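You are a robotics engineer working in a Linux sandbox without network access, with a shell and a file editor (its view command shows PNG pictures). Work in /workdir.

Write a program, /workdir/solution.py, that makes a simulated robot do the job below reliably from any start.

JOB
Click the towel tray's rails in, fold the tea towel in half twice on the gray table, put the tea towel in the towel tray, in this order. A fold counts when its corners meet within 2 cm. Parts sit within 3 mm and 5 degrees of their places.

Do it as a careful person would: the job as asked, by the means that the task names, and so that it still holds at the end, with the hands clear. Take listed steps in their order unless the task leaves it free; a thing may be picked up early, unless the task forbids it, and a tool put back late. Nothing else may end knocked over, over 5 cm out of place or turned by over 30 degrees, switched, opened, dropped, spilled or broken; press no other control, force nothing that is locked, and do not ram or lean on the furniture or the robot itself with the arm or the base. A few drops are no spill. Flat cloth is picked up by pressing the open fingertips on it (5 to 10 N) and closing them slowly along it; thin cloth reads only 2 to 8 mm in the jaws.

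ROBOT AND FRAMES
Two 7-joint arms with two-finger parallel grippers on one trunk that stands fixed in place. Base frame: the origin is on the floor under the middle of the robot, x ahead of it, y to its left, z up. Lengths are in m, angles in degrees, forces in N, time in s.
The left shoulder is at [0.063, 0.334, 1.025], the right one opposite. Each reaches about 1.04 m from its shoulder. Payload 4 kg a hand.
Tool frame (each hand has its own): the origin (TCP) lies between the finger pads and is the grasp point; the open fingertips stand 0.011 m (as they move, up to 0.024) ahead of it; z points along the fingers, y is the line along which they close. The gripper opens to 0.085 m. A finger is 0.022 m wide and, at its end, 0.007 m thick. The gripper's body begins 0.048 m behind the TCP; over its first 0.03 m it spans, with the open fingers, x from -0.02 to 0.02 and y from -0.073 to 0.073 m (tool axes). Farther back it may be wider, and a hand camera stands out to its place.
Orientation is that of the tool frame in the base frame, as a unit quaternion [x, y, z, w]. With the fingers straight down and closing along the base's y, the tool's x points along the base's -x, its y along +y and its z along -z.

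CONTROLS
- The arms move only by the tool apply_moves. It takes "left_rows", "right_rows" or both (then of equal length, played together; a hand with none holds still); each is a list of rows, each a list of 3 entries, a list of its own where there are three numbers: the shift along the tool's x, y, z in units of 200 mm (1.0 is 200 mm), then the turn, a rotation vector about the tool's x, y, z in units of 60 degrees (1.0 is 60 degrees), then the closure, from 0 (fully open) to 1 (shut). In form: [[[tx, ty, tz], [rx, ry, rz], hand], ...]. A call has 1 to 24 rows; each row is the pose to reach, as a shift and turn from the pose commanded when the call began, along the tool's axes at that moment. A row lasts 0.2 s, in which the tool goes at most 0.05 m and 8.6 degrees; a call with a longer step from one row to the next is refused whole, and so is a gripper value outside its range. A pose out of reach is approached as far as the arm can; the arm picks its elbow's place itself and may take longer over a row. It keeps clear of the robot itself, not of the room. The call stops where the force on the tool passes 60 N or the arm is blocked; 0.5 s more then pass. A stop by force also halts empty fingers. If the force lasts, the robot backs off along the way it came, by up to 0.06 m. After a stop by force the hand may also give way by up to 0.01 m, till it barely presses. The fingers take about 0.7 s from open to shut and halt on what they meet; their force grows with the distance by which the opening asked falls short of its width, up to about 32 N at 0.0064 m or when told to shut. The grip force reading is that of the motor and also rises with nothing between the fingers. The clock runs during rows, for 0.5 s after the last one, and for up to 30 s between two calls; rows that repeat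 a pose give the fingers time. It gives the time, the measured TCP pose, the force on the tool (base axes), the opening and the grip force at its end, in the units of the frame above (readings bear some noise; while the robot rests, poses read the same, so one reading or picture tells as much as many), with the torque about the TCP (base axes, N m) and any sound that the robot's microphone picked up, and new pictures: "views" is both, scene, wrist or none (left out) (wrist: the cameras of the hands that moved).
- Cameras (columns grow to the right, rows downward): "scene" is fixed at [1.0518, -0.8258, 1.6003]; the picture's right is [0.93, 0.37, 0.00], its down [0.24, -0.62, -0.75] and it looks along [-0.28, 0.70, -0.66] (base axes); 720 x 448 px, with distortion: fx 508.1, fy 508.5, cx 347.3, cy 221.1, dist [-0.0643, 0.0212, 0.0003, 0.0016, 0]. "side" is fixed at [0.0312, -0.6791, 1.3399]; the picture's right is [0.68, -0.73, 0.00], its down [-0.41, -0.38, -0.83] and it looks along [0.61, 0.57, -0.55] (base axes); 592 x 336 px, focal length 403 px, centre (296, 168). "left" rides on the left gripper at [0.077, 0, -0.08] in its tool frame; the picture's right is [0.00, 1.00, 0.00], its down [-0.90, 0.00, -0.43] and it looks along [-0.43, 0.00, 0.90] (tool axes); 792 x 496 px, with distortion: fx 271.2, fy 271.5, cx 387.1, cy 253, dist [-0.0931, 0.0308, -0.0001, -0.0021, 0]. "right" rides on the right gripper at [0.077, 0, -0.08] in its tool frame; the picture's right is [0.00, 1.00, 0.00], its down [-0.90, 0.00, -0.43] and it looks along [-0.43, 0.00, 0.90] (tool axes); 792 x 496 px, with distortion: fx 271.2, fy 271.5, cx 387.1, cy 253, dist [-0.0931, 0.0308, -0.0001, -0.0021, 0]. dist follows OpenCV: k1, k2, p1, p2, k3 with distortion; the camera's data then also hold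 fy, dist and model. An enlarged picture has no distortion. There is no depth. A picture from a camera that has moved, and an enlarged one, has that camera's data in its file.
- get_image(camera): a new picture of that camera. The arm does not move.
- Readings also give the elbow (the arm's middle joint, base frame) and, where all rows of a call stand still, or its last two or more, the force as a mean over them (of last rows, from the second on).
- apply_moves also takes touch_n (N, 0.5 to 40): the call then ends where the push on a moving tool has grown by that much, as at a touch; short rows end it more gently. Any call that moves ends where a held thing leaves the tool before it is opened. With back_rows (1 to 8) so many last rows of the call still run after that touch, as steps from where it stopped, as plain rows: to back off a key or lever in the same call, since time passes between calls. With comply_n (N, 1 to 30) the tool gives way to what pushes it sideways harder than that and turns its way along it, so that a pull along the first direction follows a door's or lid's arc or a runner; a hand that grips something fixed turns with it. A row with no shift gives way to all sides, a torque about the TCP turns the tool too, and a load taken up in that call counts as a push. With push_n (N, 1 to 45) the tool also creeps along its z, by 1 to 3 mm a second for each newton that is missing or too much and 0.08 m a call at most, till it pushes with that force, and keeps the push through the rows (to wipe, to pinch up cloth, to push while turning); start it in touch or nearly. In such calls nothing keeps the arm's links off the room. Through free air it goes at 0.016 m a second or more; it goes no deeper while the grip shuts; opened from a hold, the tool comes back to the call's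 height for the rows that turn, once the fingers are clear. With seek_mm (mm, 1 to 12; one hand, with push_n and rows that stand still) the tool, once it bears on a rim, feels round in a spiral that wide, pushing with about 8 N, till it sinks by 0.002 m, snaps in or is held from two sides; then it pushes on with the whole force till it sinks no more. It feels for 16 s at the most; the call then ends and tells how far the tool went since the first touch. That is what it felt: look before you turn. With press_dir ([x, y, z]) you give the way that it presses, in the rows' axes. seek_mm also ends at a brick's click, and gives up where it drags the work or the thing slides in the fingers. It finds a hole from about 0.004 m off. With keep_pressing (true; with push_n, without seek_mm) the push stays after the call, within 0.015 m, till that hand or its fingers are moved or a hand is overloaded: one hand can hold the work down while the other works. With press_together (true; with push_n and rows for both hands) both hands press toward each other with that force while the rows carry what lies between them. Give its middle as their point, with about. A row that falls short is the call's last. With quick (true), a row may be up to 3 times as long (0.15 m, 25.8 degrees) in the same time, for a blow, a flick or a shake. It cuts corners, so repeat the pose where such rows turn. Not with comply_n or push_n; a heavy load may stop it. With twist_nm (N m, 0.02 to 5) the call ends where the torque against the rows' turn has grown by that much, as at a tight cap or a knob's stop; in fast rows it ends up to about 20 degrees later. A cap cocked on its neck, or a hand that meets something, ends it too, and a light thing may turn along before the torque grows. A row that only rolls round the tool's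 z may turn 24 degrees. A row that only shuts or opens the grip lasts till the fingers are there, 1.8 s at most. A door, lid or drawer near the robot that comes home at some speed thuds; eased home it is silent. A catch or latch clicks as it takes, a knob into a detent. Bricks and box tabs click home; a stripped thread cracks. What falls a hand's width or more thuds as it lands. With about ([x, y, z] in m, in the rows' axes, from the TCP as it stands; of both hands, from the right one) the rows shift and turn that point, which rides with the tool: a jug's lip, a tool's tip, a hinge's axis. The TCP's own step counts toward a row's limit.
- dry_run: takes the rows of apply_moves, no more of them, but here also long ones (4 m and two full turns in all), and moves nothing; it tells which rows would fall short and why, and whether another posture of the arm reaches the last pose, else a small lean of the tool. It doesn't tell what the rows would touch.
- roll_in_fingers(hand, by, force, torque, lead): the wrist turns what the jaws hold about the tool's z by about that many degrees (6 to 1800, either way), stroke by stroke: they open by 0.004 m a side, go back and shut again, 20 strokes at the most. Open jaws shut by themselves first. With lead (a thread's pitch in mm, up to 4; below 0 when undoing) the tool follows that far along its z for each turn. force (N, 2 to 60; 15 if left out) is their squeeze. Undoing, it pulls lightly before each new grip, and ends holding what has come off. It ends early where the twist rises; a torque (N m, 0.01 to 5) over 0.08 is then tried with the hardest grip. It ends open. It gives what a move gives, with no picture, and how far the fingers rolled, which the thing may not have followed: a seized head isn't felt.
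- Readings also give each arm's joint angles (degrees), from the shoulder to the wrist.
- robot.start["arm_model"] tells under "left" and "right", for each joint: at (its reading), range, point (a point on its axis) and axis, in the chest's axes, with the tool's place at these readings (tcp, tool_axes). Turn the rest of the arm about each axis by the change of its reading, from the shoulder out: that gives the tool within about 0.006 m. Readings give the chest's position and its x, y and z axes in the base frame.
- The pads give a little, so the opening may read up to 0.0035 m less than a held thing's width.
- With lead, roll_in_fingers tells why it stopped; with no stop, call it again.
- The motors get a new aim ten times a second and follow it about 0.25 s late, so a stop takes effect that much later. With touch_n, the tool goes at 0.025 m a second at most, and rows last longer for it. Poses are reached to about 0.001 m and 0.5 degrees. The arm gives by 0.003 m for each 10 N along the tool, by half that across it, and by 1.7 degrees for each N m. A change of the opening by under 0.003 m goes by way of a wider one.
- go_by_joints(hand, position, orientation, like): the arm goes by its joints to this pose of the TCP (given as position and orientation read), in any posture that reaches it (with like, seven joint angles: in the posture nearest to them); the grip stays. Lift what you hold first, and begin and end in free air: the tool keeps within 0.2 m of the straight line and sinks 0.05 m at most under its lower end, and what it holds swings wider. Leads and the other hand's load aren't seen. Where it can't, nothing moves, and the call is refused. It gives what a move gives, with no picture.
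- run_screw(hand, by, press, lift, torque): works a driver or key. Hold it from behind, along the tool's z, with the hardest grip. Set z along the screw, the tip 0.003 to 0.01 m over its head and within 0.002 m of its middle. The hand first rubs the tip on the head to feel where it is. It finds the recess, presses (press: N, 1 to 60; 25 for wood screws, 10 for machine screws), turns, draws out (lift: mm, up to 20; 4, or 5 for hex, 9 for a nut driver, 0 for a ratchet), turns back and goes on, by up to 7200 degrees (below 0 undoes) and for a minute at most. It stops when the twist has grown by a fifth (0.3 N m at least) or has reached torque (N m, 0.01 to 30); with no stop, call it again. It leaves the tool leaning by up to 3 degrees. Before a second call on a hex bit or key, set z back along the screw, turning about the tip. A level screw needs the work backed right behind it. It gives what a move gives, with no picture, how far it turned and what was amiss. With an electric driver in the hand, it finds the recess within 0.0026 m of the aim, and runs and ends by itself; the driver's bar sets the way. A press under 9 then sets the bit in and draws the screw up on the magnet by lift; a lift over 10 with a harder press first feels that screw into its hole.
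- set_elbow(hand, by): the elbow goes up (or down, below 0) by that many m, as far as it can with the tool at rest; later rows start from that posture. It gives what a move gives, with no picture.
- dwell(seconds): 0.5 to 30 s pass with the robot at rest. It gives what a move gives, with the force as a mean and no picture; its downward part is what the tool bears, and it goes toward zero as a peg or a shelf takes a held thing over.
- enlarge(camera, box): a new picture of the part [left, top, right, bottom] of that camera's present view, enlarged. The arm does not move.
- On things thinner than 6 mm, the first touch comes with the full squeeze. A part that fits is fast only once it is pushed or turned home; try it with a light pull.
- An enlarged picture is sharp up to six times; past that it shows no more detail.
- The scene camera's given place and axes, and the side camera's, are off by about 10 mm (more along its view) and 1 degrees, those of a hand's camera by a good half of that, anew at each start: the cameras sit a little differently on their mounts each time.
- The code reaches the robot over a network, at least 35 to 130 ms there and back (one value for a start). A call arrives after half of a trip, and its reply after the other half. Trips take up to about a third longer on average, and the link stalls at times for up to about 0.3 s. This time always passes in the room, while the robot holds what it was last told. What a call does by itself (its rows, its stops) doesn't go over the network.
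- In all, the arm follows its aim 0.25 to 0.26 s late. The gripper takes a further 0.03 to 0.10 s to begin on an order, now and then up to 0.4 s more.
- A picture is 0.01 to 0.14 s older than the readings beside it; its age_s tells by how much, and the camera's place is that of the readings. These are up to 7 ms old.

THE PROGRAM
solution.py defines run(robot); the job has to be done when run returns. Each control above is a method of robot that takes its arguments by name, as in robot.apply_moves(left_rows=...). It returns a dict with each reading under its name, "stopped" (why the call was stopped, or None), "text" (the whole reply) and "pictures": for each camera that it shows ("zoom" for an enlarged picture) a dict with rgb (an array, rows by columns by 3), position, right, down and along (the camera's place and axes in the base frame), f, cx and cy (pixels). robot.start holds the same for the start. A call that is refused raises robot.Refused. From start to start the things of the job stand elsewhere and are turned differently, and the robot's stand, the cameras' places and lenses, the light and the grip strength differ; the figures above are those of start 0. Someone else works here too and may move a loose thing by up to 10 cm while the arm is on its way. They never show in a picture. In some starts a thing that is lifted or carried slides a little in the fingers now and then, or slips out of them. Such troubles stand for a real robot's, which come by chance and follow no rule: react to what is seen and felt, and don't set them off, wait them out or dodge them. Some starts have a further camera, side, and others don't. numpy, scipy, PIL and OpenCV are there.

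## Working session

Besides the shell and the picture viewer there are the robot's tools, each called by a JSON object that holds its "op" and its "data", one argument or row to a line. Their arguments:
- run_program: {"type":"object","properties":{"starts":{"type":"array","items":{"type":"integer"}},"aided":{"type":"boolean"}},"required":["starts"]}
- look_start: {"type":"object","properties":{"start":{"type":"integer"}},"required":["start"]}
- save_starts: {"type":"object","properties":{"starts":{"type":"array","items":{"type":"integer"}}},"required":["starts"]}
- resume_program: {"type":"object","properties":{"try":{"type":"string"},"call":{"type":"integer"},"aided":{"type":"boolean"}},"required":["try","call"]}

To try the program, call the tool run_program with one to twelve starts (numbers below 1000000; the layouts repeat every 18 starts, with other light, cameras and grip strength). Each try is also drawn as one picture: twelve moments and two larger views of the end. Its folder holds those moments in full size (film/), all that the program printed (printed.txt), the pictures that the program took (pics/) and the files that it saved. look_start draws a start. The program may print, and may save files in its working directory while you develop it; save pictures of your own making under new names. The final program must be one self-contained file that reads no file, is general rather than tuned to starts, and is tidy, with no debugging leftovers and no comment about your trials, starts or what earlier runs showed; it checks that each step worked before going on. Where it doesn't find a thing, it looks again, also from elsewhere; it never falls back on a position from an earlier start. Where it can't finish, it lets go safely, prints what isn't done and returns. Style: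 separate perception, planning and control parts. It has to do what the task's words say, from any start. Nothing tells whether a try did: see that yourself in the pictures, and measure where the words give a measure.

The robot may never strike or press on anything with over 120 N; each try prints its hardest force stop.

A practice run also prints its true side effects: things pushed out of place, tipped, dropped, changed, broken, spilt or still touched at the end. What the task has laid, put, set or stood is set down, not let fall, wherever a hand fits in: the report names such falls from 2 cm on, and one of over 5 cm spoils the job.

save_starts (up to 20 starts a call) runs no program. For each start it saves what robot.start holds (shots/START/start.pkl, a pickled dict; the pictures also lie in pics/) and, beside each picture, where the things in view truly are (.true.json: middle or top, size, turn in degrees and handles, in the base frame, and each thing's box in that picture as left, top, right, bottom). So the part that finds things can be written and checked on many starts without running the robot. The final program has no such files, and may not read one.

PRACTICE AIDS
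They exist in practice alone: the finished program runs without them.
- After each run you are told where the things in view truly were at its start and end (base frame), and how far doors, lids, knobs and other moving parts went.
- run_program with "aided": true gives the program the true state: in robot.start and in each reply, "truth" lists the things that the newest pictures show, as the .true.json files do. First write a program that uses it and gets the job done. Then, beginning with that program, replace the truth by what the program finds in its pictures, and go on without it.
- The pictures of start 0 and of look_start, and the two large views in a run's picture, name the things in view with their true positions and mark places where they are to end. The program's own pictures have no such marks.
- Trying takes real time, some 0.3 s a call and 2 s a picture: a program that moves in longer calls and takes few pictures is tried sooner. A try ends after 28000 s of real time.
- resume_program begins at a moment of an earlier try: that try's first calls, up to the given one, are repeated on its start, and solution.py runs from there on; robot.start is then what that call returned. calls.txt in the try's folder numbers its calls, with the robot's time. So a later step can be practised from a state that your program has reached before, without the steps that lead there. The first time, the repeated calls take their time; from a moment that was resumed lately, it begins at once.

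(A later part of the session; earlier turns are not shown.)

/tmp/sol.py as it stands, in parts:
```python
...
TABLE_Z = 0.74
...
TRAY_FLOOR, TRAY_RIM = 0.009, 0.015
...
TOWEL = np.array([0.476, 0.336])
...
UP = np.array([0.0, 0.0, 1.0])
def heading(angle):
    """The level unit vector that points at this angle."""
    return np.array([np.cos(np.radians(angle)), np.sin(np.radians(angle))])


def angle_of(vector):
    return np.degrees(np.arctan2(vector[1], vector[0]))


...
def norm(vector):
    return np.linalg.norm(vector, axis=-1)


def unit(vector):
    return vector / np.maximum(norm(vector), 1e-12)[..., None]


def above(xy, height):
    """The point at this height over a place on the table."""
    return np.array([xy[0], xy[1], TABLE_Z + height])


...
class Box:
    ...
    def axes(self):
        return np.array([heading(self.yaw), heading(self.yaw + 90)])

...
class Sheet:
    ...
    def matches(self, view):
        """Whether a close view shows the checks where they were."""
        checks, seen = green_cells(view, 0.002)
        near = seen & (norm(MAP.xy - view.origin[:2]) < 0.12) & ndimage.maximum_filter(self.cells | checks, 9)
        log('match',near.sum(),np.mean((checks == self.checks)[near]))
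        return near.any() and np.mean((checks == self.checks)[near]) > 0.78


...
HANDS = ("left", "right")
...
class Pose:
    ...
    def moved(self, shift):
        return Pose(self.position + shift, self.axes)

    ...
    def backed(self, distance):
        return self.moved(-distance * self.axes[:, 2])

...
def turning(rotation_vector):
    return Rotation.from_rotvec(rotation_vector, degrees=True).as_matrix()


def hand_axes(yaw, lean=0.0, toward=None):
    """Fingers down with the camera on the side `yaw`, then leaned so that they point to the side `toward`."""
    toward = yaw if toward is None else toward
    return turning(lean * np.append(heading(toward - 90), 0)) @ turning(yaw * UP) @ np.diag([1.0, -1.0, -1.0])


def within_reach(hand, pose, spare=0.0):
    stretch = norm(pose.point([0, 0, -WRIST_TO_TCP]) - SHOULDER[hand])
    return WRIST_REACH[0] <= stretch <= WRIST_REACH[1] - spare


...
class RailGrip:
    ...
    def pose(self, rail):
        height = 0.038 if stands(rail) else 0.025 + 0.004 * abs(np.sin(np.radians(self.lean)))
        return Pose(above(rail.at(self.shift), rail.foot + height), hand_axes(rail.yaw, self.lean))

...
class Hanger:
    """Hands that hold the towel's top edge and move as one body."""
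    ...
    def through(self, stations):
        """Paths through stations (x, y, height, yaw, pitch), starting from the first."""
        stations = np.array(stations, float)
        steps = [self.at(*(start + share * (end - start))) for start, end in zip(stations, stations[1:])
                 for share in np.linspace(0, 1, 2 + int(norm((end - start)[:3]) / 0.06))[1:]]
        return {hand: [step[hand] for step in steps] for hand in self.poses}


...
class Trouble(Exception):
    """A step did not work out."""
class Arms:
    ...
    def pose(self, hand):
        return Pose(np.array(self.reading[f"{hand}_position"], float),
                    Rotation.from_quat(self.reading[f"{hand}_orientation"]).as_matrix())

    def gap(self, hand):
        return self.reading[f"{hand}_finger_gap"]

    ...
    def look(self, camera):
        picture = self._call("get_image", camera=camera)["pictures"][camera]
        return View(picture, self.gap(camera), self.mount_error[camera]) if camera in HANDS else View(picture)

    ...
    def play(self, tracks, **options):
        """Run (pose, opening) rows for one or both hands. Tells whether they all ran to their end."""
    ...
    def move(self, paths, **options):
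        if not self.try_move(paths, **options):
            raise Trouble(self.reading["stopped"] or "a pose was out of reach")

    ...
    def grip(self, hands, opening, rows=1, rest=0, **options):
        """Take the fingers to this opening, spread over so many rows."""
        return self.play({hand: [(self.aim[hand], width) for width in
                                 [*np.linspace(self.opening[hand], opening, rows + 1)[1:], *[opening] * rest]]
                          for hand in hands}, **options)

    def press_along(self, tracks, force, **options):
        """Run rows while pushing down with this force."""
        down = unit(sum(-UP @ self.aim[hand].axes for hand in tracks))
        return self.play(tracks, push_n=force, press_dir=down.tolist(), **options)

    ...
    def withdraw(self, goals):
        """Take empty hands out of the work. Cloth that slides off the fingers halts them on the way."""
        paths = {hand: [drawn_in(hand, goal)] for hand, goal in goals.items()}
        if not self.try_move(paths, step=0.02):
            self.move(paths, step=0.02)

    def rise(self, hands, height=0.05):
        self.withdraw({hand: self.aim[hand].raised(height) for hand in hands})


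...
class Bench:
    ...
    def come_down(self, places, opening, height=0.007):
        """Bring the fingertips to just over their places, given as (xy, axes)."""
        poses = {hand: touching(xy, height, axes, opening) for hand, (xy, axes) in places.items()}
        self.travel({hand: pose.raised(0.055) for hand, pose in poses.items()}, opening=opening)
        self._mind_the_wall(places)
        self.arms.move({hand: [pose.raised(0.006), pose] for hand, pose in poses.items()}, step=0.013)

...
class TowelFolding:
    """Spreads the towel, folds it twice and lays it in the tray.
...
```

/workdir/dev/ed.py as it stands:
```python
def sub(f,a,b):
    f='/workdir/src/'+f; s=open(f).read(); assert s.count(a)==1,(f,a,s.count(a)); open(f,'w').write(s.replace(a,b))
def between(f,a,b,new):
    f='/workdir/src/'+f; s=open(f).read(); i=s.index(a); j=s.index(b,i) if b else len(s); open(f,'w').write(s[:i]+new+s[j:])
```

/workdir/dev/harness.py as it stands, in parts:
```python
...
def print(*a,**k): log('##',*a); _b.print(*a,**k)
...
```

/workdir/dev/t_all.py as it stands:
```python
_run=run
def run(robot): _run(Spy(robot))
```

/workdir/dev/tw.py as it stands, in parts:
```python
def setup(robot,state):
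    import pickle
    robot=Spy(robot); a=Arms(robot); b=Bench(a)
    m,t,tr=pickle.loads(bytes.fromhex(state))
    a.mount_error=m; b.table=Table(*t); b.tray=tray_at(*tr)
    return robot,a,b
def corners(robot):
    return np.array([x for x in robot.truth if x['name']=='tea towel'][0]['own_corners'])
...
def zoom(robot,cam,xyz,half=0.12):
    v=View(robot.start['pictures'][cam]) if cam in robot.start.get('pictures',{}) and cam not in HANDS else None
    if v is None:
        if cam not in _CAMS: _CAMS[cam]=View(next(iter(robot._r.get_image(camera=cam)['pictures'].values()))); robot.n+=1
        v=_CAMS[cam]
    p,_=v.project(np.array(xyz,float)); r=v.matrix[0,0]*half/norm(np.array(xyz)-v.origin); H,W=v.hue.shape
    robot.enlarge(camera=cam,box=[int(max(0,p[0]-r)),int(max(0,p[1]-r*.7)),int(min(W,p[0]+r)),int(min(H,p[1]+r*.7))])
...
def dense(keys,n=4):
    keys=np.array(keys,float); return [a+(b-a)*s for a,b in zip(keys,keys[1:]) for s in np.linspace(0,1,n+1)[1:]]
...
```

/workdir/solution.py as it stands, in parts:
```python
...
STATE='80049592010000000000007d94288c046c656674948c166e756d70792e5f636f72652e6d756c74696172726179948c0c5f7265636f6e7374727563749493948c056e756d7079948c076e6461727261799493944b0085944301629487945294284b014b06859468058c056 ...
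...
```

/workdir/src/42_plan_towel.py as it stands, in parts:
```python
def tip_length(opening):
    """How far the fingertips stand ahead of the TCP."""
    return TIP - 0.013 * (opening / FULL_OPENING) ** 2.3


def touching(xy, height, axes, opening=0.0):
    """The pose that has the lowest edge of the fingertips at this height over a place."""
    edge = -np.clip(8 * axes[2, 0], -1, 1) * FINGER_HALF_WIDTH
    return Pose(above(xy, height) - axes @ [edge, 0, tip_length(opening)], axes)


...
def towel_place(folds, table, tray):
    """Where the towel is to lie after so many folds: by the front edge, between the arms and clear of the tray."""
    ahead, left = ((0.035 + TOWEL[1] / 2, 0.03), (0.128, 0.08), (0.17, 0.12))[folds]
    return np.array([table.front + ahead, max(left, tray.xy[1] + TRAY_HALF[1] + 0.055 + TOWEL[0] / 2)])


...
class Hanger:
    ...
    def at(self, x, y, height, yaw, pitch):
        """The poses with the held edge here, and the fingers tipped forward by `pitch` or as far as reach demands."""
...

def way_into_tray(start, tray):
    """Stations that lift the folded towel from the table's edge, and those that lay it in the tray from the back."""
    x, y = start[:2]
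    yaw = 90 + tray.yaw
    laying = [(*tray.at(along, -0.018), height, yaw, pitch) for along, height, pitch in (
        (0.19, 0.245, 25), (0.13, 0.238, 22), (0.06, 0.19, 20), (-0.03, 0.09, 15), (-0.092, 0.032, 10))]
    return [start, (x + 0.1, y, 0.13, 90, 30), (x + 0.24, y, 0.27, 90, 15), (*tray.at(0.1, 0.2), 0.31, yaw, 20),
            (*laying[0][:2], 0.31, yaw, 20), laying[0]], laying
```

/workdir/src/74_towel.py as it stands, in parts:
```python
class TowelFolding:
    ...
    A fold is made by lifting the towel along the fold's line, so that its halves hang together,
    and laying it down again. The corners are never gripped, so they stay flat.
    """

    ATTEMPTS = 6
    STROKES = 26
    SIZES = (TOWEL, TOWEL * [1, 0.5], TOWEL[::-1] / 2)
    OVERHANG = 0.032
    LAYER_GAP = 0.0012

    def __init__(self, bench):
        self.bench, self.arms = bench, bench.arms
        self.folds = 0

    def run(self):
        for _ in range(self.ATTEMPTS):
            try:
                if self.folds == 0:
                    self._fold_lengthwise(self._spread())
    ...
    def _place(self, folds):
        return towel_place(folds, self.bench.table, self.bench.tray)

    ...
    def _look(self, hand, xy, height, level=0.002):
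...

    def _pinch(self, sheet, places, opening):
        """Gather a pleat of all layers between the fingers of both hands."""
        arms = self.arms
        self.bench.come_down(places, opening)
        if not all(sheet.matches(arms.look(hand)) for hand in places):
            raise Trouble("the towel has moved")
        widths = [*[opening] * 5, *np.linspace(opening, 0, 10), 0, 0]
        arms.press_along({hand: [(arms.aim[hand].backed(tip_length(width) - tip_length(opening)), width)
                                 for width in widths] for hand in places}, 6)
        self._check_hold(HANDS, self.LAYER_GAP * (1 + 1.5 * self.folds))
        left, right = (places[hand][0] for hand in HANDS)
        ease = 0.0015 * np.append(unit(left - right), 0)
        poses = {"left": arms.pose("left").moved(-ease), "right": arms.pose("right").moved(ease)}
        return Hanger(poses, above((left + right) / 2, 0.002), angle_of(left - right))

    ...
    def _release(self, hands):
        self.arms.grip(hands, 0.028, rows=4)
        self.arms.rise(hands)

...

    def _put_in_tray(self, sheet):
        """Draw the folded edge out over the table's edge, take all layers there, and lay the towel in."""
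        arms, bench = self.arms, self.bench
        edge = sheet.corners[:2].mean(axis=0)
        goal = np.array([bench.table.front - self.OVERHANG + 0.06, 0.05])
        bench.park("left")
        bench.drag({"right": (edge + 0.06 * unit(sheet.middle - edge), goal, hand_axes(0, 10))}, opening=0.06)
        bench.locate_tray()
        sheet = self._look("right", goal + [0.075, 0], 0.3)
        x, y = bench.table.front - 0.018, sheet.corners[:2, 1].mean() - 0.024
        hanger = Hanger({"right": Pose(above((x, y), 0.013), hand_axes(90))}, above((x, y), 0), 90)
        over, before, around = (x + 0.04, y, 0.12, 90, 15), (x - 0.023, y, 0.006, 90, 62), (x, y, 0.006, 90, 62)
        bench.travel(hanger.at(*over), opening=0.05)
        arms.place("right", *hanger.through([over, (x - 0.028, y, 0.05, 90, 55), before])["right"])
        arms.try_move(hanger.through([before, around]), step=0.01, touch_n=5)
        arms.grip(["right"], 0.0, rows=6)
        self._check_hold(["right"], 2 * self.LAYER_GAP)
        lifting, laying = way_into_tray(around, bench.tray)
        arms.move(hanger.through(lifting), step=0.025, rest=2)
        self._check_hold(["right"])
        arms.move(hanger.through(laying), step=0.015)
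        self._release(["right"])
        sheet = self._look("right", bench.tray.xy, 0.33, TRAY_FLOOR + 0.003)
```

```bash
cd /workdir && cat > dev/t_lay.py <<'E'
def begin(robot):
    robot,arms,bench=setup(robot,STATE); return robot,TowelFolding(bench)
def rel(robot,tag):
    robot.get_image(camera='side'); c=corners(robot)
    _b.print(tag,'max',int(1000*max(norm(p-q) for p in c for q in c)),np.round((c-c[1])[[0,3,2]]*1000).astype(int).tolist(),np.round(c[1],3))
def run(robot):
    robot,t=begin(robot); arms=t.arms; h='left'
    drop=0.238-0.0625+0.02; x,y=0.84,0.1
    hang=(x,y,drop+0.015,90,20)
    turn=turning(20*np.append(heading(90),0)); mid=above((x,y),drop+0.015); p=arms.pose(h)
    hanger=Hanger({h:Pose(mid+turn@(p.position-mid),turn@p.axes)},mid,90)
    _b.print(hanger.poses[h].axes.round(2).tolist())
    for name,path,step in VARIANTS(x,y,drop):
        arms.move(hanger.through([hang,path[0]]),step=step); rel(robot,name+' first')
        arms.move(hanger.through(path),step=step); rel(robot,name)
        arms.move(hanger.through([path[-1],(x-0.04,y,drop+0.04,90,20),hang]),step=0.022,rest=4); rel(robot,'   hang')
E
(cat dev/t_lay.py; cat <<'E'
def VARIANTS(x,y,d): return [
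 ('orig',[(x-0.075,y,d-0.022,90,25),(x-d-0.06,y,0.03,90,45)],0.015),
 ('nodrag',[(x-0.05,y,d-0.03,90,25),(x-d-0.01,y,0.03,90,45)],0.015),
 ('more',[(x-0.11,y,d-0.022,90,25),(x-d-0.1,y,0.03,90,45)],0.015),
 ('y+',[(x-0.075,y+0.03,d-0.022,90,25),(x-d-0.06,y+0.03,0.03,90,45)],0.015),
 ('y-',[(x-0.075,y-0.03,d-0.022,90,25),(x-d-0.06,y-0.03,0.03,90,45)],0.015),
 ('late y+',[(x-0.075,y,d-0.022,90,25),(x-d-0.06,y+0.04,0.03,90,45)],0.015),
 ('late y-',[(x-0.075,y,d-0.022,90,25),(x-d-0.06,y-0.04,0.03,90,45)],0.015),
 ('orig',[(x-0.075,y,d-0.022,90,25),(x-d-0.06,y,0.03,90,45)],0.015)]
E
) | ./mkt 038_start7
```

```text
(no output)
```

{"op": "resume_program", "data": {
  "try": "051_start7",
  "call": 338,
  "aided": true
}}

```text
start 7: the program ran to its end; ended at 778 s after 51 calls; force stops 0; side effects: tea towel is still touched; picture: runs/052_start7/film.png
truly, at the start (base frame, m): long rail middle [0.692, 0.395, 0.757], turned -78.0 degrees; long rail middle [0.662, 0.258, 0.757], turned -89.0 degrees; short rail middle [0.65, 0.322, 0.757], turned -174.0 degrees; short rail middle [0.76, -0.23, 0.757], turned 174.0 degrees; tea towel middle [0.745, 0.052, 0.76], its own corners [[0.643, 0.146, 0.741], [0.667, -0.015, 0.741], [0.865, -0.029, 0.741], [0.807, 0.194, 0.741]], 25% lying open; gray table top [0.845, -0.075, 0.74], turned -90.0 degrees; towel tray top [0.71, -0.45, 0.749], turned -90.0 degrees; door lever middle [0.339, 0.522, 1.021], turned to -0.0 degrees (shut 0.0, open 40.0); towel tray middle [0.71, -0.45, 0.747], turned -90.0 degrees
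truly, at the end (base frame, m): long rail middle [0.709, -0.323, 0.766], turned -90.0 degrees; long rail middle [0.709, -0.573, 0.766], turned -90.0 degrees; short rail middle [0.859, -0.447, 0.766], turned -90.0 degrees; short rail middle [0.559, -0.448, 0.766], turned 90.0 degrees; tea towel middle [0.841, 0.098, 0.862], its own corners [[0.813, 0.051, 0.742], [0.852, 0.038, 0.749], [0.842, 0.041, 0.747], [0.83, 0.041, 0.748]], 8% lying open; gray table top [0.845, -0.075, 0.74], turned -90.0 degrees; towel tray top [0.709, -0.448, 0.749], turned -90.0 degrees; towel tray leaflet middle [1.03, 0.039, 0.873], turned -83.0 degrees; towel tray middle [0.709, -0.448, 0.747], turned -90.0 degrees
truly, parts that move: door lever turns from 0 (shut) to 40 (open) degrees: -0 at the start, -0 to -0 on the way, -0 at the end
[[0.01, 0.99, 0.13], [1.0, -0.01, -0.0], [-0.0, 0.13, -0.99]]
orig first max 27 [[-27, -6, 0], [-17, 2, 1], [-8, -2, 1]] [0.83  0.035 0.741]
orig max 20 [[-11, -17, -5], [-8, -5, -3], [0, -4, -1]] [0.778 0.031 0.746]
   hang max 42 [[-40, 13, -8], [-20, 4, 0], [-10, 0, -2]] [0.856 0.041 0.75 ]
nodrag first max 31 [[-31, -1, -2], [-16, 4, -1], [-9, 1, 0]] [0.849 0.033 0.743]
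nodrag max 20 [[-15, -12, -6], [-7, -1, -5], [-1, -1, -2]] [0.83  0.032 0.747]
   hang max 47 [[-42, 20, -7], [-21, 3, 1], [-9, 1, -1]] [0.857 0.042 0.75 ]
more first max 26 [[-26, -5, 0], [-13, 0, 0], [-6, 0, 0]] [0.802 0.031 0.741]
more max 19 [[-13, -14, -5], [-6, -4, -3], [-1, -1, -1]] [0.739 0.029 0.746]
   hang max 39 [[-37, 11, -7], [-19, 3, 0], [-7, 1, -1]] [0.853 0.04  0.751]
y+ first max 27 [[-27, -3, 0], [-15, 0, 0], [-6, 0, 1]] [0.829 0.055 0.741]
y+ max 20 [[-13, -15, -6], [-7, -6, -4], [-1, -1, -2]] [0.78  0.062 0.747]
   hang max 37 [[-35, 13, -7], [-20, 4, 0], [-8, 1, -1]] [0.852 0.041 0.75 ]
y- first max 32 [[-32, 6, 0], [-20, 6, 0], [-11, 3, 0]] [0.837 0.009 0.741]
y- max 14 [[-12, -5, -6], [-6, 0, -5], [0, 1, -2]] [ 0.78  -0.003  0.747]
   hang max 29 [[-29, 4, -5], [-19, 1, 0], [-7, 1, -1]] [0.851 0.04  0.75 ]
late y+ first max 23 [[-23, -4, -3], [-16, 0, -2], [-7, 1, 0]] [0.831 0.034 0.744]
late y+ max 17 [[-10, -14, -5], [-7, -7, -4], [-1, -2, -1]] [0.776 0.062 0.746]
   hang max 33 [[-32, 9, -6], [-19, 2, 0], [-7, -2, 0]] [0.851 0.042 0.749]
late y- first max 23 [[-23, -5, -2], [-16, -2, -1], [-10, -2, 1]] [0.837 0.036 0.743]
late y- max 17 [[-10, -13, -5], [-7, -7, -4], [-2, -3, 0]] [0.785 0.003 0.746]
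   hang max 36 [[-35, 7, -7], [-22, 2, -1], [-10, 1, -1]] [0.854 0.039 0.749]
orig first max 25 [[-24, -7, -2], [-16, -3, -1], [-9, -2, 0]] [0.837 0.035 0.743]
orig max 20 [[-11, -16, -5], [-7, -8, -3], [-1, -4, -1]] [0.781 0.029 0.746]
   hang max 43 [[-41, 14, -7], [-23, 3, -1], [-11, 3, -2]] [0.855 0.038 0.749]
```

```bash
cd /workdir && grep sheet runs/051_start7/log.txt; PYTHONPATH=dev python3 - <<'E'
from ed import *
between('74_towel.py','    def _pinch(self','    def _put_in_tray','''    def _pinch(self, sheet, places, openings):
        """Gather a pleat of all layers at the hands' places, in one stroke of the fingers for each opening."""
        arms = self.arms
        self.bench.come_down(places, openings[0], 0.006)
        if not all(sheet.matches(arms.look(hand)) for hand in places):
            raise Trouble("the towel has moved")
        self._gather(places, openings[0])
        for opening in openings[1:]:
            self._gather_more(places, opening)

    def _gather(self, hands, opening):
        arms = self.arms
        widths = [*[opening] * 4, *np.linspace(opening, 0, 2 + int(opening / 0.006)), 0]
        arms.press_along({hand: [(arms.aim[hand].backed(tip_length(width) - tip_length(opening)), width)
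                                 for width in widths] for hand in hands}, 6)
        self._check_hold(hands, self.LAYER_GAP * (1 + self.folds))

    def _gather_more(self, places, opening):
        """Take a pleat anew at its foot. That lifts its crest, which props the fingers apart, out from between them."""
        arms = self.arms
        arms.move({hand: [touching(xy, 0.008, axes)] for hand, (xy, axes) in places.items()}, rest=1)
        steps = [(0.008, width) for width in np.linspace(0.01, opening, 4)] + [(0.004, opening)]
        arms.play({hand: [(touching(xy, height, axes, width), width) for height, width in steps]
                   for hand, (xy, axes) in places.items()})
        self._gather(places, opening)

    def _check_hold(self, hands, least_gap=LAYER_GAP / 2):
        if min(self.arms.gap(hand) for hand in hands) < least_gap:
            raise Trouble("the fingers have no hold of the towel")

    def _hang_and_lay(self, hanger, lifting, laying):
        self.arms.move(hanger.through(lifting), step=0.022, rest=3)
        self._check_hold(hanger.poses)
        self.arms.move(hanger.through(laying), step=0.015)

    def _fold_lengthwise(self, sheet):
        arms = self.arms
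        left, right = (sheet.corners[[0, 3]].mean(axis=0), sheet.corners[[1, 2]].mean(axis=0))
        line, middle = unit(left - right), (left + right) / 2
        self._pinch(sheet, {"left": (left - 0.014 * line, hand_axes(angle_of(-line))),
                            "right": (right + 0.014 * line, hand_axes(angle_of(line)))}, [0.045])
        ease = 0.0015 * np.append(line, 0)
        hanger = Hanger({"left": arms.pose("left").moved(-ease), "right": arms.pose("right").moved(ease)},
                        above(middle, 0.002), angle_of(line))
        self.folds = 1
        self._hang_and_lay(hanger, *first_fold_way(hanger, hanging_length(TOWEL[1], [0.045]), self._place(1)))
        arms.grip(HANDS, 0.028, rows=4)
        arms.rise(HANDS)

    def _fold_across(self, sheet):
        arms = self.arms
        yaw = angle_of(sheet.corners[0] - sheet.corners[1]) - 90
        middle = sheet.corners[:2].mean(axis=0) + 0.08 * heading(yaw) + self.LOWER_HALF_LAG / 2 * heading(yaw - 90)
        place, openings = {"left": (middle, hand_axes(yaw))}, [0.08, 0.045]
        self._pinch(sheet, place, openings)
        if arms.gap("left") > 4 * self.LAYER_GAP:
            openings.append(0.035)
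            self._gather_more(place, openings[-1])
        hanger = Hanger({"left": arms.pose("left")}, above(middle, 0.003), yaw)
        self.folds = 2
        self._hang_and_lay(hanger, *second_fold_way(hanger, hanging_length(TOWEL[0], openings), self._place(2)))
        self._slip_out("left")

    def _slip_out(self, hand):
        self.arms.grip([hand], 0.024, rows=3)
        self.arms.withdraw({hand: self.arms.aim[hand].backed(0.07)})

''')
sub('74_towel.py','    LAYER_GAP = 0.0012\n','    LAYER_GAP = 0.0012\n    LOWER_HALF_LAG = 0.01\n')
sub('74_towel.py','''        lifting, laying = way_into_tray(around, bench.tray)
        arms.move(hanger.through(lifting), step=0.025, rest=2)
        self._check_hold(["right"])
        arms.move(hanger.through(laying), step=0.015)
        self._release(["right"])
        sheet = self._look("right", bench.tray.xy, 0.33, TRAY_FLOOR + 0.003)''','''        self._hang_and_lay(hanger, *way_into_tray(around, bench.tray))
        self._slip_out("right")
        sheet = self._look("right", bench.tray.xy + [0.02, 0], 0.33, TRAY_FLOOR + 0.003)''')
sub('74_towel.py','.mean() - 0.024','.mean() - 0.012')
sub('42_plan_towel.py','tray.at(along, -0.018)','tray.at(along, -0.012)')
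sub('42_plan_towel.py','(0.17, 0.12))','(0.16, 0.08))')
sub('42_plan_towel.py','def way_into_tray','''def hanging_length(side, openings):
    """How far the halves of a side hang below a pleat that was gathered from these openings."""
    return side / 2 - sum(opening / 2 - 0.01 for opening in openings)


def lift_to(hanger, station):
    """Stations that lift the towel straight off the table and take it to a station."""
    x, y, z = hanger.middle
    return [(x, y, z - TABLE_Z, hanger.yaw, 0), (x, y, station[2] + 0.015, hanger.yaw, 0), station]


def first_fold_way(hanger, drop, place):
    """Stations that hang the towel up, and those that lay it down away from the robot with its lower edges trailing."""
    x, y = place - [0.128, 0]
    laying = [(x, y, drop + 0.015, 90, 0), (x + 0.075, y, drop - 0.022, 90, 0), (x + drop + 0.05, y, 0.008, 90, 0)]
    return lift_to(hanger, laying[0]), laying


def second_fold_way(hanger, drop, place):
    """The same toward the robot. A swerve to the open side keeps the lowest layer from splaying out."""
    x, y = place + [0.185, 0]
    laying = [(x, y + 0.03, drop + 0.015, 90, 20), (x - 0.075, y, drop - 0.022, 90, 25), (x - drop - 0.06, y, 0.03, 90, 45)]
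    return lift_to(hanger, laying[0]), laying


def way_into_tray''')
E
sed -n 60,75p src/74_towel.py; (cat dev/t_all.py; echo "TowelFolding.ATTEMPTS=1") | ./mk; (cat <<'E'
def run(robot):
    robot,arms,bench=setup(robot,STATE); t=TowelFolding(bench); t.folds=1; t.ATTEMPTS=1
    old=t._hang_and_lay
    def hl(hanger,lifting,laying):
        zoom(robot,'side',hanger.middle,0.15)
        arms.move(hanger.through(lifting), step=0.022, rest=3); zoom(robot,'side',above(laying[0],0.12),0.2)
        arms.move(hanger.through(laying), step=0.015); zoom(robot,'scene',above(laying[-1],0.03)+[0.08,0,0],0.2)
    t._hang_and_lay=hl
    t.run(); zoom(robot,'scene',bench.tray.centre,0.2)
E
) | ./mkt 038_start7
```

```text
sheet 1 [[0.544, 0.324], [0.543, -0.161], [0.715, -0.156], [0.719, 0.319]] [0.485 0.476 0.172 0.175 0.51  0.511] rag 0.009
sheet 2 [[0.541, 0.19], [0.536, 0.014], [0.776, 0.028], [0.776, 0.193]] [0.176 0.165 0.24  0.235 0.286 0.3  ] rag 0.011
            if spreading.done(sheet):
                return sheet
            strokes, step = spreading.next_strokes(sheet)
            plan = share_strokes(strokes, self.bench.table)
            log('pull',spreading.pulled[-1] or ('sweep',spreading.swept[-1]),bool(plan))
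            if plan:
                self.bench.drag(plan, step)
        raise Trouble("the towel would not lie flat")

    def _check_fold(self):
        """The folded towel. Its outline is too large or askew unless the corners meet."""
        xy = self._place(self.folds)
        for _ in range(2):
            sheet = self._look("left", xy + [0.02, 0], 0.33)
            if norm(sheet.middle - xy) < 0.04:
                break
```

{"op": "resume_program", "data": {
  "try": "038_start7",
  "call": 323,
  "aided": true
}}

```text
start 7: the program ran to its end; ended at 782 s after 59 calls; force stops 0; side effects: none; picture: runs/053_start7/film.png
truly, at the start (base frame, m): long rail middle [0.692, 0.395, 0.757], turned -78.0 degrees; long rail middle [0.662, 0.258, 0.757], turned -89.0 degrees; short rail middle [0.65, 0.322, 0.757], turned -174.0 degrees; short rail middle [0.76, -0.23, 0.757], turned 174.0 degrees; tea towel middle [0.745, 0.052, 0.76], its own corners [[0.643, 0.146, 0.741], [0.667, -0.015, 0.741], [0.865, -0.029, 0.741], [0.807, 0.194, 0.741]], 25% lying open; gray table top [0.845, -0.075, 0.74], turned -90.0 degrees; towel tray top [0.71, -0.45, 0.749], turned -90.0 degrees; door lever middle [0.339, 0.522, 1.021], turned to -0.0 degrees (shut 0.0, open 40.0); towel tray middle [0.71, -0.45, 0.747], turned -90.0 degrees
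truly, at the end (base frame, m): long rail middle [0.708, -0.323, 0.766], turned -90.0 degrees; long rail middle [0.709, -0.573, 0.766], turned -90.0 degrees; short rail middle [0.859, -0.447, 0.766], turned -90.0 degrees; short rail middle [0.559, -0.448, 0.766], turned 90.0 degrees; tea towel middle [0.698, -0.451, 0.756], its own corners [[0.792, -0.524, 0.75], [0.799, -0.528, 0.755], [0.816, -0.525, 0.755], [0.809, -0.526, 0.752]], 25% lying open; gray table top [0.845, -0.075, 0.74], turned -90.0 degrees; towel tray top [0.709, -0.448, 0.749], turned -90.0 degrees; towel tray middle [0.709, -0.448, 0.747], turned -90.0 degrees; door lever middle [0.339, 0.522, 1.021], turned to -0.0 degrees (shut 0.0, open 40.0)
truly, parts that move: door lever turns from 0 (shut) to 40 (open) degrees: -0 at the start, -0 to -0 on the way, -0 at the end
```

```bash
cd /workdir && ./tws $(ls runs | tail -1); ./last 4 480 16
```

```text
053_start7 
  p2 f1 [0.485 0.476 0.172 0.175 0.51  0.512] rag 0.009 gap 8 m0.93 
  p24 f2 [0.162 0.175 0.24  0.232 0.293 0.287] rag 0.018 gap 22 [[-2,-7],[0,0],[17,5],[10,6]] 
  p40 f2 [0.167 0.17  0.21  0.232 0.274 0.282] rag 0.023 gap 23 [[-2,-7],[0,0],[17,6],[10,7]] 
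  p58 f2 [0.16  0.168 0.22  0.23  0.269 0.287] rag 0.016 gap 24 [[-7,4],[0,0],[17,3],[10,2]]  
```

View /workdir/v/m.png

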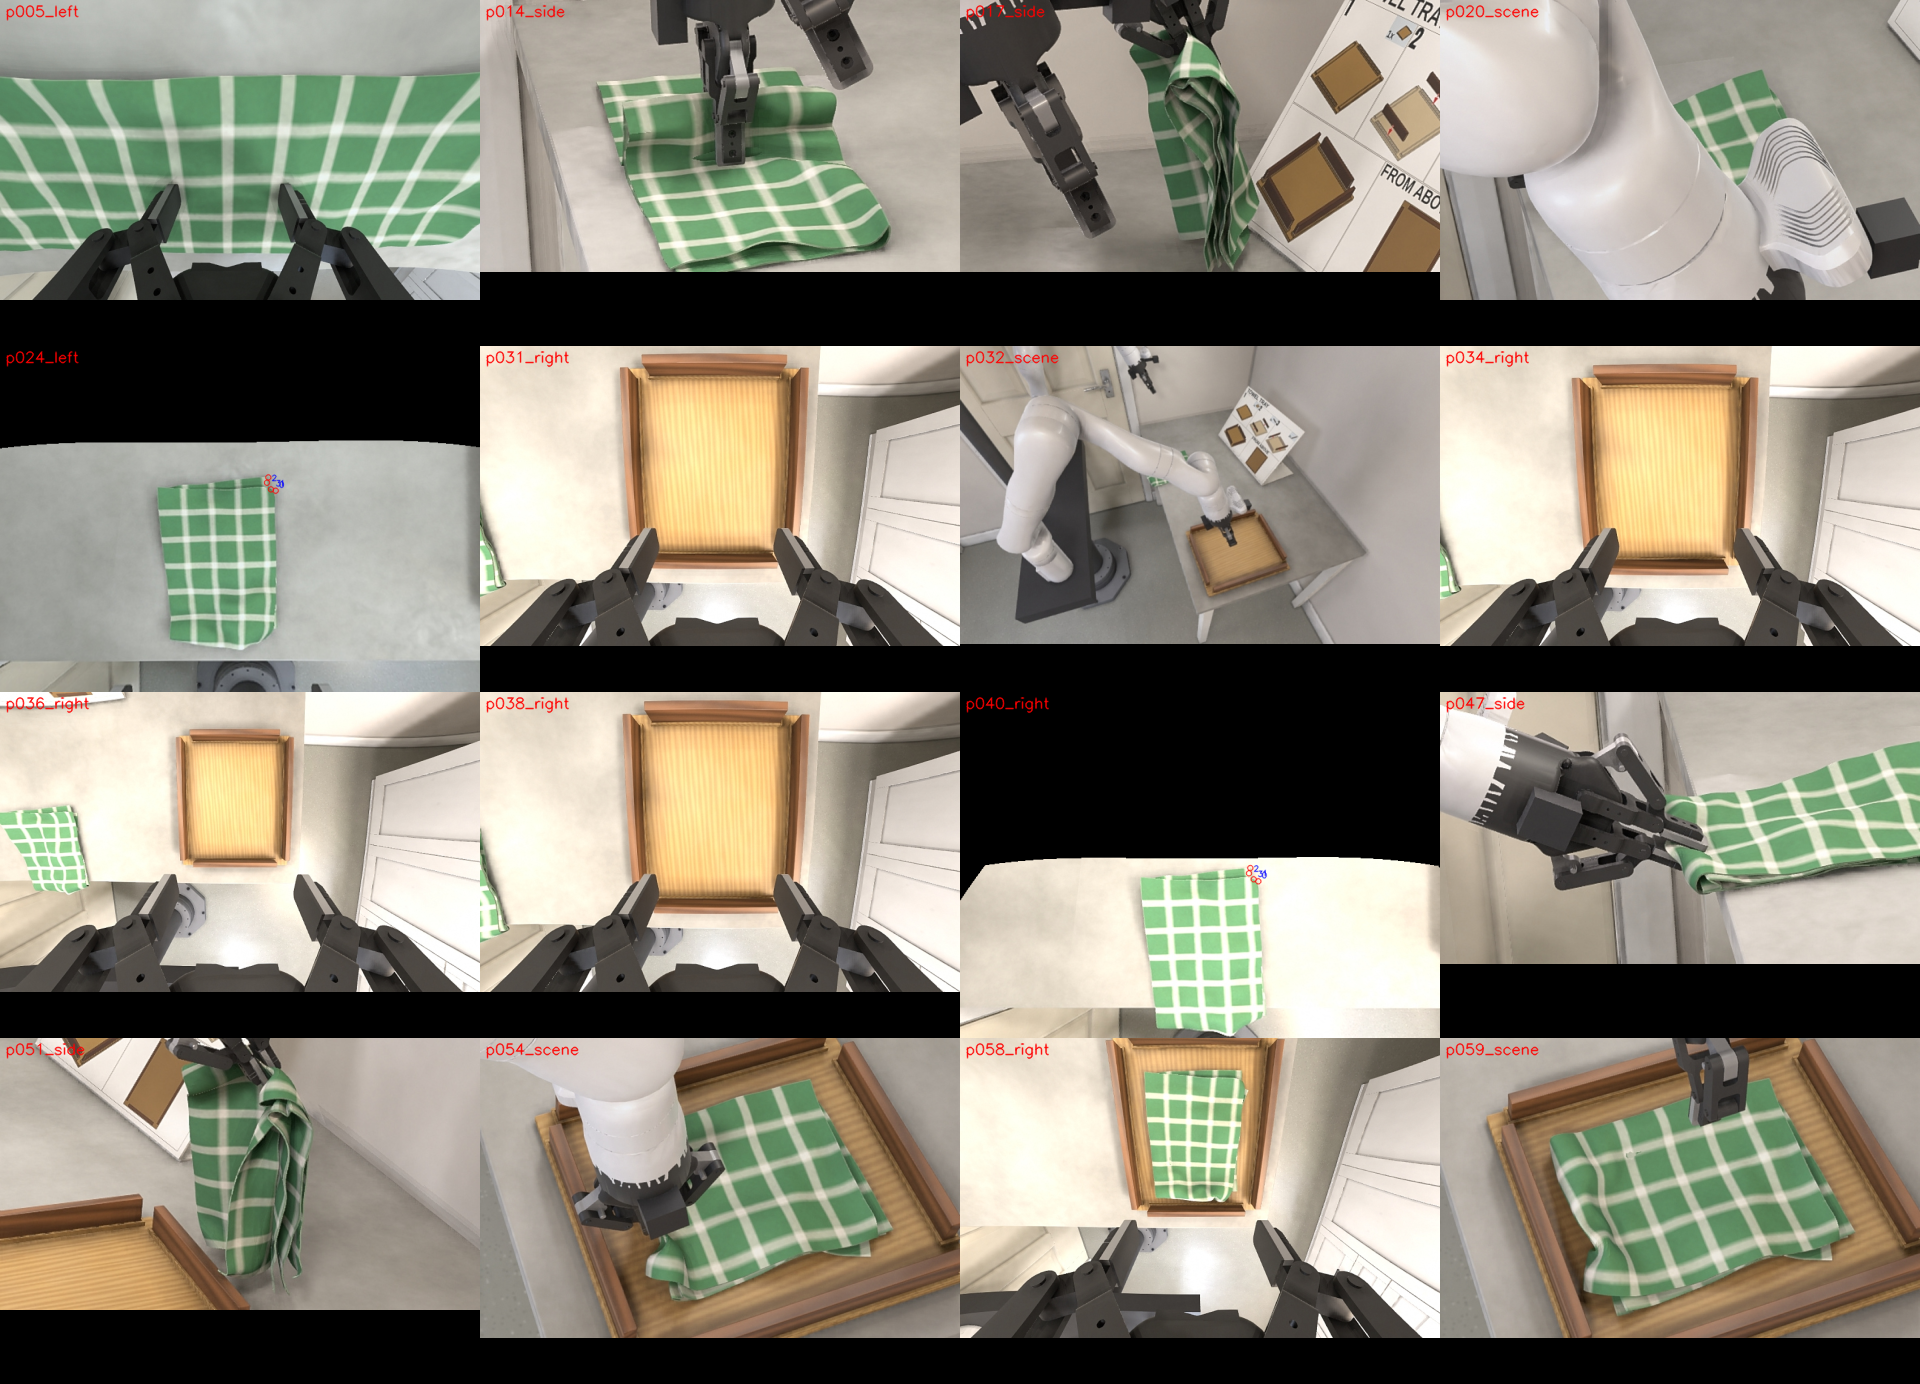

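```bash
cd /workdir && sed -n 4,16p runs/053_start7/log.txt | cut -c1-150; echo; sed -n 4,14p runs/051_start7/log.txt | cut -c1-150
```

```text
3 t=658/6  L [0.6244,0.075,0.8139] F[-0.2,-0.5,0.6] g0.08 J[31,54,16,64,-14,63,-15] ['hardest press of base, trunk or arm so far: 60 N']
4 t=660/8  L [0.6229,0.0763,0.7584] F[-0.4,-0.1,0.1] g0.08 J[31,58,15,66,-15,56,-14] ['hardest press of base, trunk or arm so far: 60 N']
5 get_image left 
match 5344 0.9296407185628742
6 t=666/33 {'push_n': 6} L [0.6249,0.0761,0.7662] F[-0.9,0.0,7.1] g0.0116 J[31,58,15,65,-15,57,-14] ['hardest press of base, trunk or arm so far: 60 N
7 t=667/37  L [0.6214,0.0763,0.7703] F[0.7,-0.8,0.4] g0.0116 J[31,57,14,66,-14,57,-14] ['hardest press of base, trunk or arm so far: 60 N']
8 t=669/44  L [0.6217,0.0769,0.7643] F[0.2,0.6,1.3] g0.0449 J[31,58,14,66,-14,56,-14] ['hardest press of base, trunk or arm so far: 60 N']
9 t=679/80 {'push_n': 6} L [0.6232,0.0765,0.7661] F[-0.2,0.4,6.1] g0.0071 J[30,58,14,66,-14,57,-14] ['hardest press of base, trunk or arm so far: 60 N
10 t=680/86  L [0.6221,0.0761,0.7696] F[-0.4,-0.3,0.7] g0.0037 J[31,57,14,66,-14,58,-15] ['hardest press of base, trunk or arm so far: 60 N']
11 t=682/94  L [0.6226,0.076,0.765] F[-1.1,0.6,0.8] g0.0352 J[31,58,14,66,-14,57,-15] ['hardest press of base, trunk or arm so far: 60 N']
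12 t=686/105 {'push_n': 6} L [0.6235,0.0765,0.7661] F[-1.3,0.3,5.6] g0.0035 J[30,57,14,66,-14,56,-14] ['hardest press of base, trunk or arm so far: 60
14 enlarge side towel [[0.546, 0.258, 0.743], [0.55, -0.09, 0.743], [0.554, -0.101, 0.742], [0.55, 0.25, 0.741]] open 0.37 top 0.8 
15 t=691/134  L [0.8176,0.1065,0.9621] F[-0.4,0.2,0.1] g0.0032 J[26,58,30,34,-23,67,-94] ['hardest press of base, trunk or arm so far: 60 N']

3 t=658/4  L [0.624,0.0799,0.8128] F[-0.4,-0.4,0.7] g0.08 J[31,54,15,65,-14,62,-14] ['hardest press of base, trunk or arm so far: 60 N']
4 t=660/6  L [0.6238,0.0813,0.7568] F[-0.4,-0.1,0.2] g0.08 J[30,58,14,67,-15,56,-14] ['hardest press of base, trunk or arm so far: 60 N']
5 t=670/29 {'push_n': 6} L [0.6246,0.08,0.7668] F[-0.6,-0.7,6.2] g0.0078 J[30,57,14,67,-15,56,-14] ['hardest press of base, trunk or arm so far: 60 N'
6 enlarge left towel [[0.548, 0.292, 0.743], [0.547, -0.122, 0.741], [0.551, -0.128, 0.741], [0.551, 0.284, 0.741]] open 0.44 top 0.779 
7 t=671/33  L [0.6217,0.0829,0.7701] F[0.5,-1.1,1.2] g0.0059 J[30,57,15,66,-14,58,-14] ['hardest press of base, trunk or arm so far: 60 N']
8 t=673/39  L [0.6229,0.0832,0.764] F[0.3,-0.2,1.0] g0.0456 J[30,58,15,66,-14,57,-14] ['hardest press of base, trunk or arm so far: 60 N']
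9 t=676/49 {'push_n': 6} L [0.6234,0.0823,0.7662] F[-0.9,0.9,6.1] g0.004 J[30,57,14,66,-14,57,-14] ['hardest press of base, trunk or arm so far: 60 N'
10 enlarge left towel [[0.547, 0.277, 0.743], [0.552, -0.109, 0.742], [0.556, -0.115, 0.741], [0.55, 0.27, 0.741]] open 0.41 top 0.785 
11 t=680/62  L [0.6227,0.0822,0.9917] F[-1.0,-0.6,0.5] g0.004 J[29,46,15,47,-11,88,-17] ['hardest press of base, trunk or arm so far: 60 N']
13 enlarge side towel [[0.537, 0.092, 0.774], [0.559, 0.059, 0.77], [0.552, 0.07, 0.772], [0.548, 0.078, 0.777]] open 0.05 top 1.01 
14 t=683/80  L [0.8276,0.101,0.9679] F[-0.2,-0.4,-0.4] g0.004 J[29,57,35,37,-25,62,-99] ['hardest press of base, trunk or arm so far: 60 N']
```

```bash
cd /workdir && for r in $(ls runs | sed -n '26,53p'); do ./tws $r 2>/dev/null | grep -E "f2" | sed "s/^/$r/" | cut -c1-140; grep -hE "^(laid|down|hang)" runs/$r/printed.txt | sed "s/^/$r /" | cut -c1-110; done | tail -60
```

```text
038_start15  p511 f2 [0.166 0.183 0.245 0.243 0.291 0.308] rag 0.008 gap 21 [[-16,-14],[0,0],[-1,0],[-10,-5]] 
038_start15  p521 f2 [0.167 0.181 0.247 0.246 0.292 0.311] rag 0.010 gap 21 [[-16,-14],[0,0],[0,0],[-10,-5]] 
038_start15  p535 f2 [0.163 0.164 0.236 0.205 0.258 0.289] rag 0.016 gap 11 [[-9,5],[0,0],[-2,-4],[-6,6]]  
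038_start2  p404 f2 [0.172 0.173 0.24  0.246 0.287 0.309] rag 0.011 gap 35 [[-19,-11],[0,0],[10,9],[7,12]] 
038_start2  p414 f2 [0.173 0.176 0.243 0.25  0.288 0.315] rag 0.013 gap 35 [[-19,-11],[0,0],[10,9],[7,12]] 
038_start2  p429 f2 [0.162 0.176 0.238 0.241 0.288 0.298] rag 0.007 gap 27 [[-17,-16],[0,0],[5,1],[2,4]]  
038_start7  p336 f2 [0.166 0.178 0.238 0.237 0.285 0.3  ] rag 0.022 gap 60 [[-19,-10],[0,0],[21,36],[-11,1]] 
038_start7  p346 f2 [0.164 0.189 0.234 0.231 0.276 0.307] rag 0.026 gap 58 [[-17,-10],[0,0],[21,35],[-11,0]] 
038_start7  p361 f2 [0.156 0.172 0.224 0.234 0.267 0.295] rag 0.027 gap 41 [[-10,-2],[0,0],[25,20],[-13,4]]  
038_start8  p367 f2 [0.159 0.177 0.236 0.243 0.279 0.305] rag 0.019 gap 48 [[-23,-10],[0,0],[16,16],[13,23]] 
038_start8  p377 f2 [0.161 0.178 0.238 0.244 0.279 0.309] rag 0.019 gap 49 [[-22,-11],[0,0],[17,16],[14,23]] 
038_start8  p392 f2 [0.167 0.168 0.232 0.2   0.245 0.298] rag 0.023 gap 34 [[-12,2],[0,0],[14,7],[15,24]]  
```

```bash
cd /workdir && cat > dev/t_lay.py <<'E'
def begin(robot):
    robot,arms,bench=setup(robot,STATE); return robot,TowelFolding(bench)
def rel(robot,tag,at=None):
    if at is None: robot.get_image(camera='side')
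    else: zoom(robot,'side',at,0.2)
    c=corners(robot)
    _b.print(tag,'max',int(1000*max(norm(p-q) for p in c for q in c)),np.round((c-c[1])[[0,3,2]]*1000).astype(int).tolist(),np.round(c[1],3))
def run(robot):
    robot,t=begin(robot); arms=t.arms; h='left'
    drop=0.238-0.0625+0.02; x,y=0.84,0.1
    hang=(x,y,drop+0.015,90,28,0)
    turn=turning(28*np.append(heading(90),0)); mid=above((x,y),drop+0.015); p=arms.pose(h)
    base=Pose(turn@(p.position-mid),turn@p.axes)
    def at(x,y,z,yaw,pitch,roll):
        for a in np.arange(pitch,pitch+60,2):
            R=turning(-a*np.append(heading(yaw),0))@turning(np.array([roll,0,0.]))@turning((yaw-90)*UP)
            q=Pose(above((x,y),z)+R@base.position,R@base.axes)
            if within_reach(h,q,0.012): break
        return q
    go=lambda st,**k: arms.move({h:[at(*s) for s in dense(st,3)]},**k)
    for name,path,step in VARIANTS(x,y,drop):
        go([hang,path[0]],step=0.02,rest=2)
        go(path,step=step); rel(robot,name,above((0.68,0.1),0.02))
        go([path[-1],(x-0.04,y,drop+0.05,90,20,0),hang],step=0.022,rest=2)
E
(cat dev/t_lay.py; cat <<'E'
def VARIANTS(x,y,d): return [
 ('roll+',[(x,y,d+0.03,90,28,15),(x-0.075,y,d-0.022,90,28,15),(x-0.15,y,d-0.1,90,35,10),(x-d-0.06,y,0.03,90,45,0)],0.015),
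 ('roll-',[(x,y,d+0.03,90,28,-15),(x-0.075,y,d-0.022,90,28,-15),(x-0.15,y,d-0.1,90,35,-10),(x-d-0.06,y,0.03,90,45,0)],0.015),
 ('highdrag',[(x,y,d+0.015,90,28,0),(x-0.03,y,d-0.01,90,28,0),(x-0.16,y,d-0.025,90,28,0),(x-d-0.13,y,0.03,90,45,0)],0.015),
 ('middrag',[(x,y,d+0.015,90,28,0),(x-0.08,y,d-0.05,90,28,0),(x-0.22,y,d-0.06,90,28,0),(x-d-0.14,y,0.03,90,45,0)],0.015),
 ('pitch65',[(x,y,d+0.015,90,65,0),(x-0.075,y,d-0.03,90,65,0),(x-d-0.06,y,0.04,90,60,0)],0.015),
 ('pitch0',[(x-0.08,y,d+0.015,90,0,0),(x-0.155,y,d-0.022,90,0,0),(x-d-0.14,y,0.03,90,0,0)],0.015),
 ('fast',[(x,y,d+0.015,90,28,0),(x-d-0.09,y,0.03,90,45,0)],0.049),
 ('bounce',[(x,y,d+0.015,90,28,0),(x-0.075,y,d-0.022,90,28,0),(x-0.17,y,d-0.1,90,35,0),(x-0.12,y,d-0.02,90,28,0),(x-0.2,y,d-0.1,90,35,0),(x-0.16,y,d-0.03,90,28,0),(x-d-0.13,y,0.03,90,45,0)],0.015),
 ('edge',[(0.45,y,d+0.03,90,0,0),(0.45,y,0.05,90,0,0),(0.52,y,0.02,90,0,0),(0.73,y,0.02,90,0,0)],0.015)]
E
) | ./mkt 038_start7
```

```text
(no output)
```

{"op": "resume_program", "data": {
  "try": "051_start7",
  "call": 338,
  "aided": true
}}

```text
start 7: the program ran to its end; ended at 809 s after 44 calls; force stops 0; side effects: tea towel is still touched; picture: runs/054_start7/film.png
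truly, at the start (base frame, m): long rail middle [0.692, 0.395, 0.757], turned -78.0 degrees; long rail middle [0.662, 0.258, 0.757], turned -89.0 degrees; short rail middle [0.65, 0.322, 0.757], turned -174.0 degrees; short rail middle [0.76, -0.23, 0.757], turned 174.0 degrees; tea towel middle [0.745, 0.052, 0.76], its own corners [[0.643, 0.146, 0.741], [0.667, -0.015, 0.741], [0.865, -0.029, 0.741], [0.807, 0.194, 0.741]], 25% lying open; gray table top [0.845, -0.075, 0.74], turned -90.0 degrees; towel tray top [0.71, -0.45, 0.749], turned -90.0 degrees; door lever middle [0.339, 0.522, 1.021], turned to -0.0 degrees (shut 0.0, open 40.0); towel tray middle [0.71, -0.45, 0.747], turned -90.0 degrees
truly, at the end (base frame, m): long rail middle [0.709, -0.323, 0.766], turned -90.0 degrees; long rail middle [0.709, -0.573, 0.766], turned -90.0 degrees; short rail middle [0.859, -0.447, 0.766], turned -90.0 degrees; short rail middle [0.559, -0.448, 0.766], turned 90.0 degrees; tea towel middle [0.842, 0.099, 0.861], its own corners [[0.815, 0.067, 0.741], [0.857, 0.045, 0.745], [0.848, 0.042, 0.745], [0.838, 0.043, 0.745]], 8% lying open; gray table top [0.845, -0.075, 0.74], turned -90.0 degrees; towel tray top [0.709, -0.448, 0.749], turned -90.0 degrees; towel tray leaflet middle [1.03, 0.039, 0.873], turned -83.0 degrees; towel tray middle [0.709, -0.448, 0.747], turned -90.0 degrees
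truly, parts that move: door lever turns from 0 (shut) to 40 (open) degrees: -0 at the start, -0 to -0 on the way, -0 at the end
roll+ max 17 [[-9, -14, -5], [-11, -4, -3], [-2, -2, -1]] [0.782 0.044 0.746]
roll- max 65 [[-64, 16, 0], [-25, 3, 0], [-16, -1, 1]] [0.755 0.033 0.741]
highdrag max 25 [[-22, -13, -4], [-8, -7, -4], [-2, -1, -1]] [0.711 0.041 0.745]
middrag max 26 [[-24, -11, -4], [-10, -7, -3], [-2, -3, -1]] [0.701 0.032 0.745]
pitch65 max 25 [[-23, -9, -5], [-6, -10, -3], [-1, 0, -2]] [0.777 0.033 0.746]
pitch0 max 34 [[-32, -12, -3], [-12, -7, -3], [-3, -3, 0]] [0.697 0.032 0.744]
fast max 21 [[-19, -8, -5], [-7, -7, -3], [-3, -4, -1]] [0.752 0.033 0.746]
bounce max 22 [[-20, -9, -5], [-7, -7, -4], [-3, -4, -1]] [0.713 0.037 0.746]
edge max 10 [[-5, -8, 3], [1, -10, 2], [1, -3, 1]] [0.537 0.036 0.741]
```

```bash
cd /workdir && ./last 3 560 9
```

```text
(no output)
```

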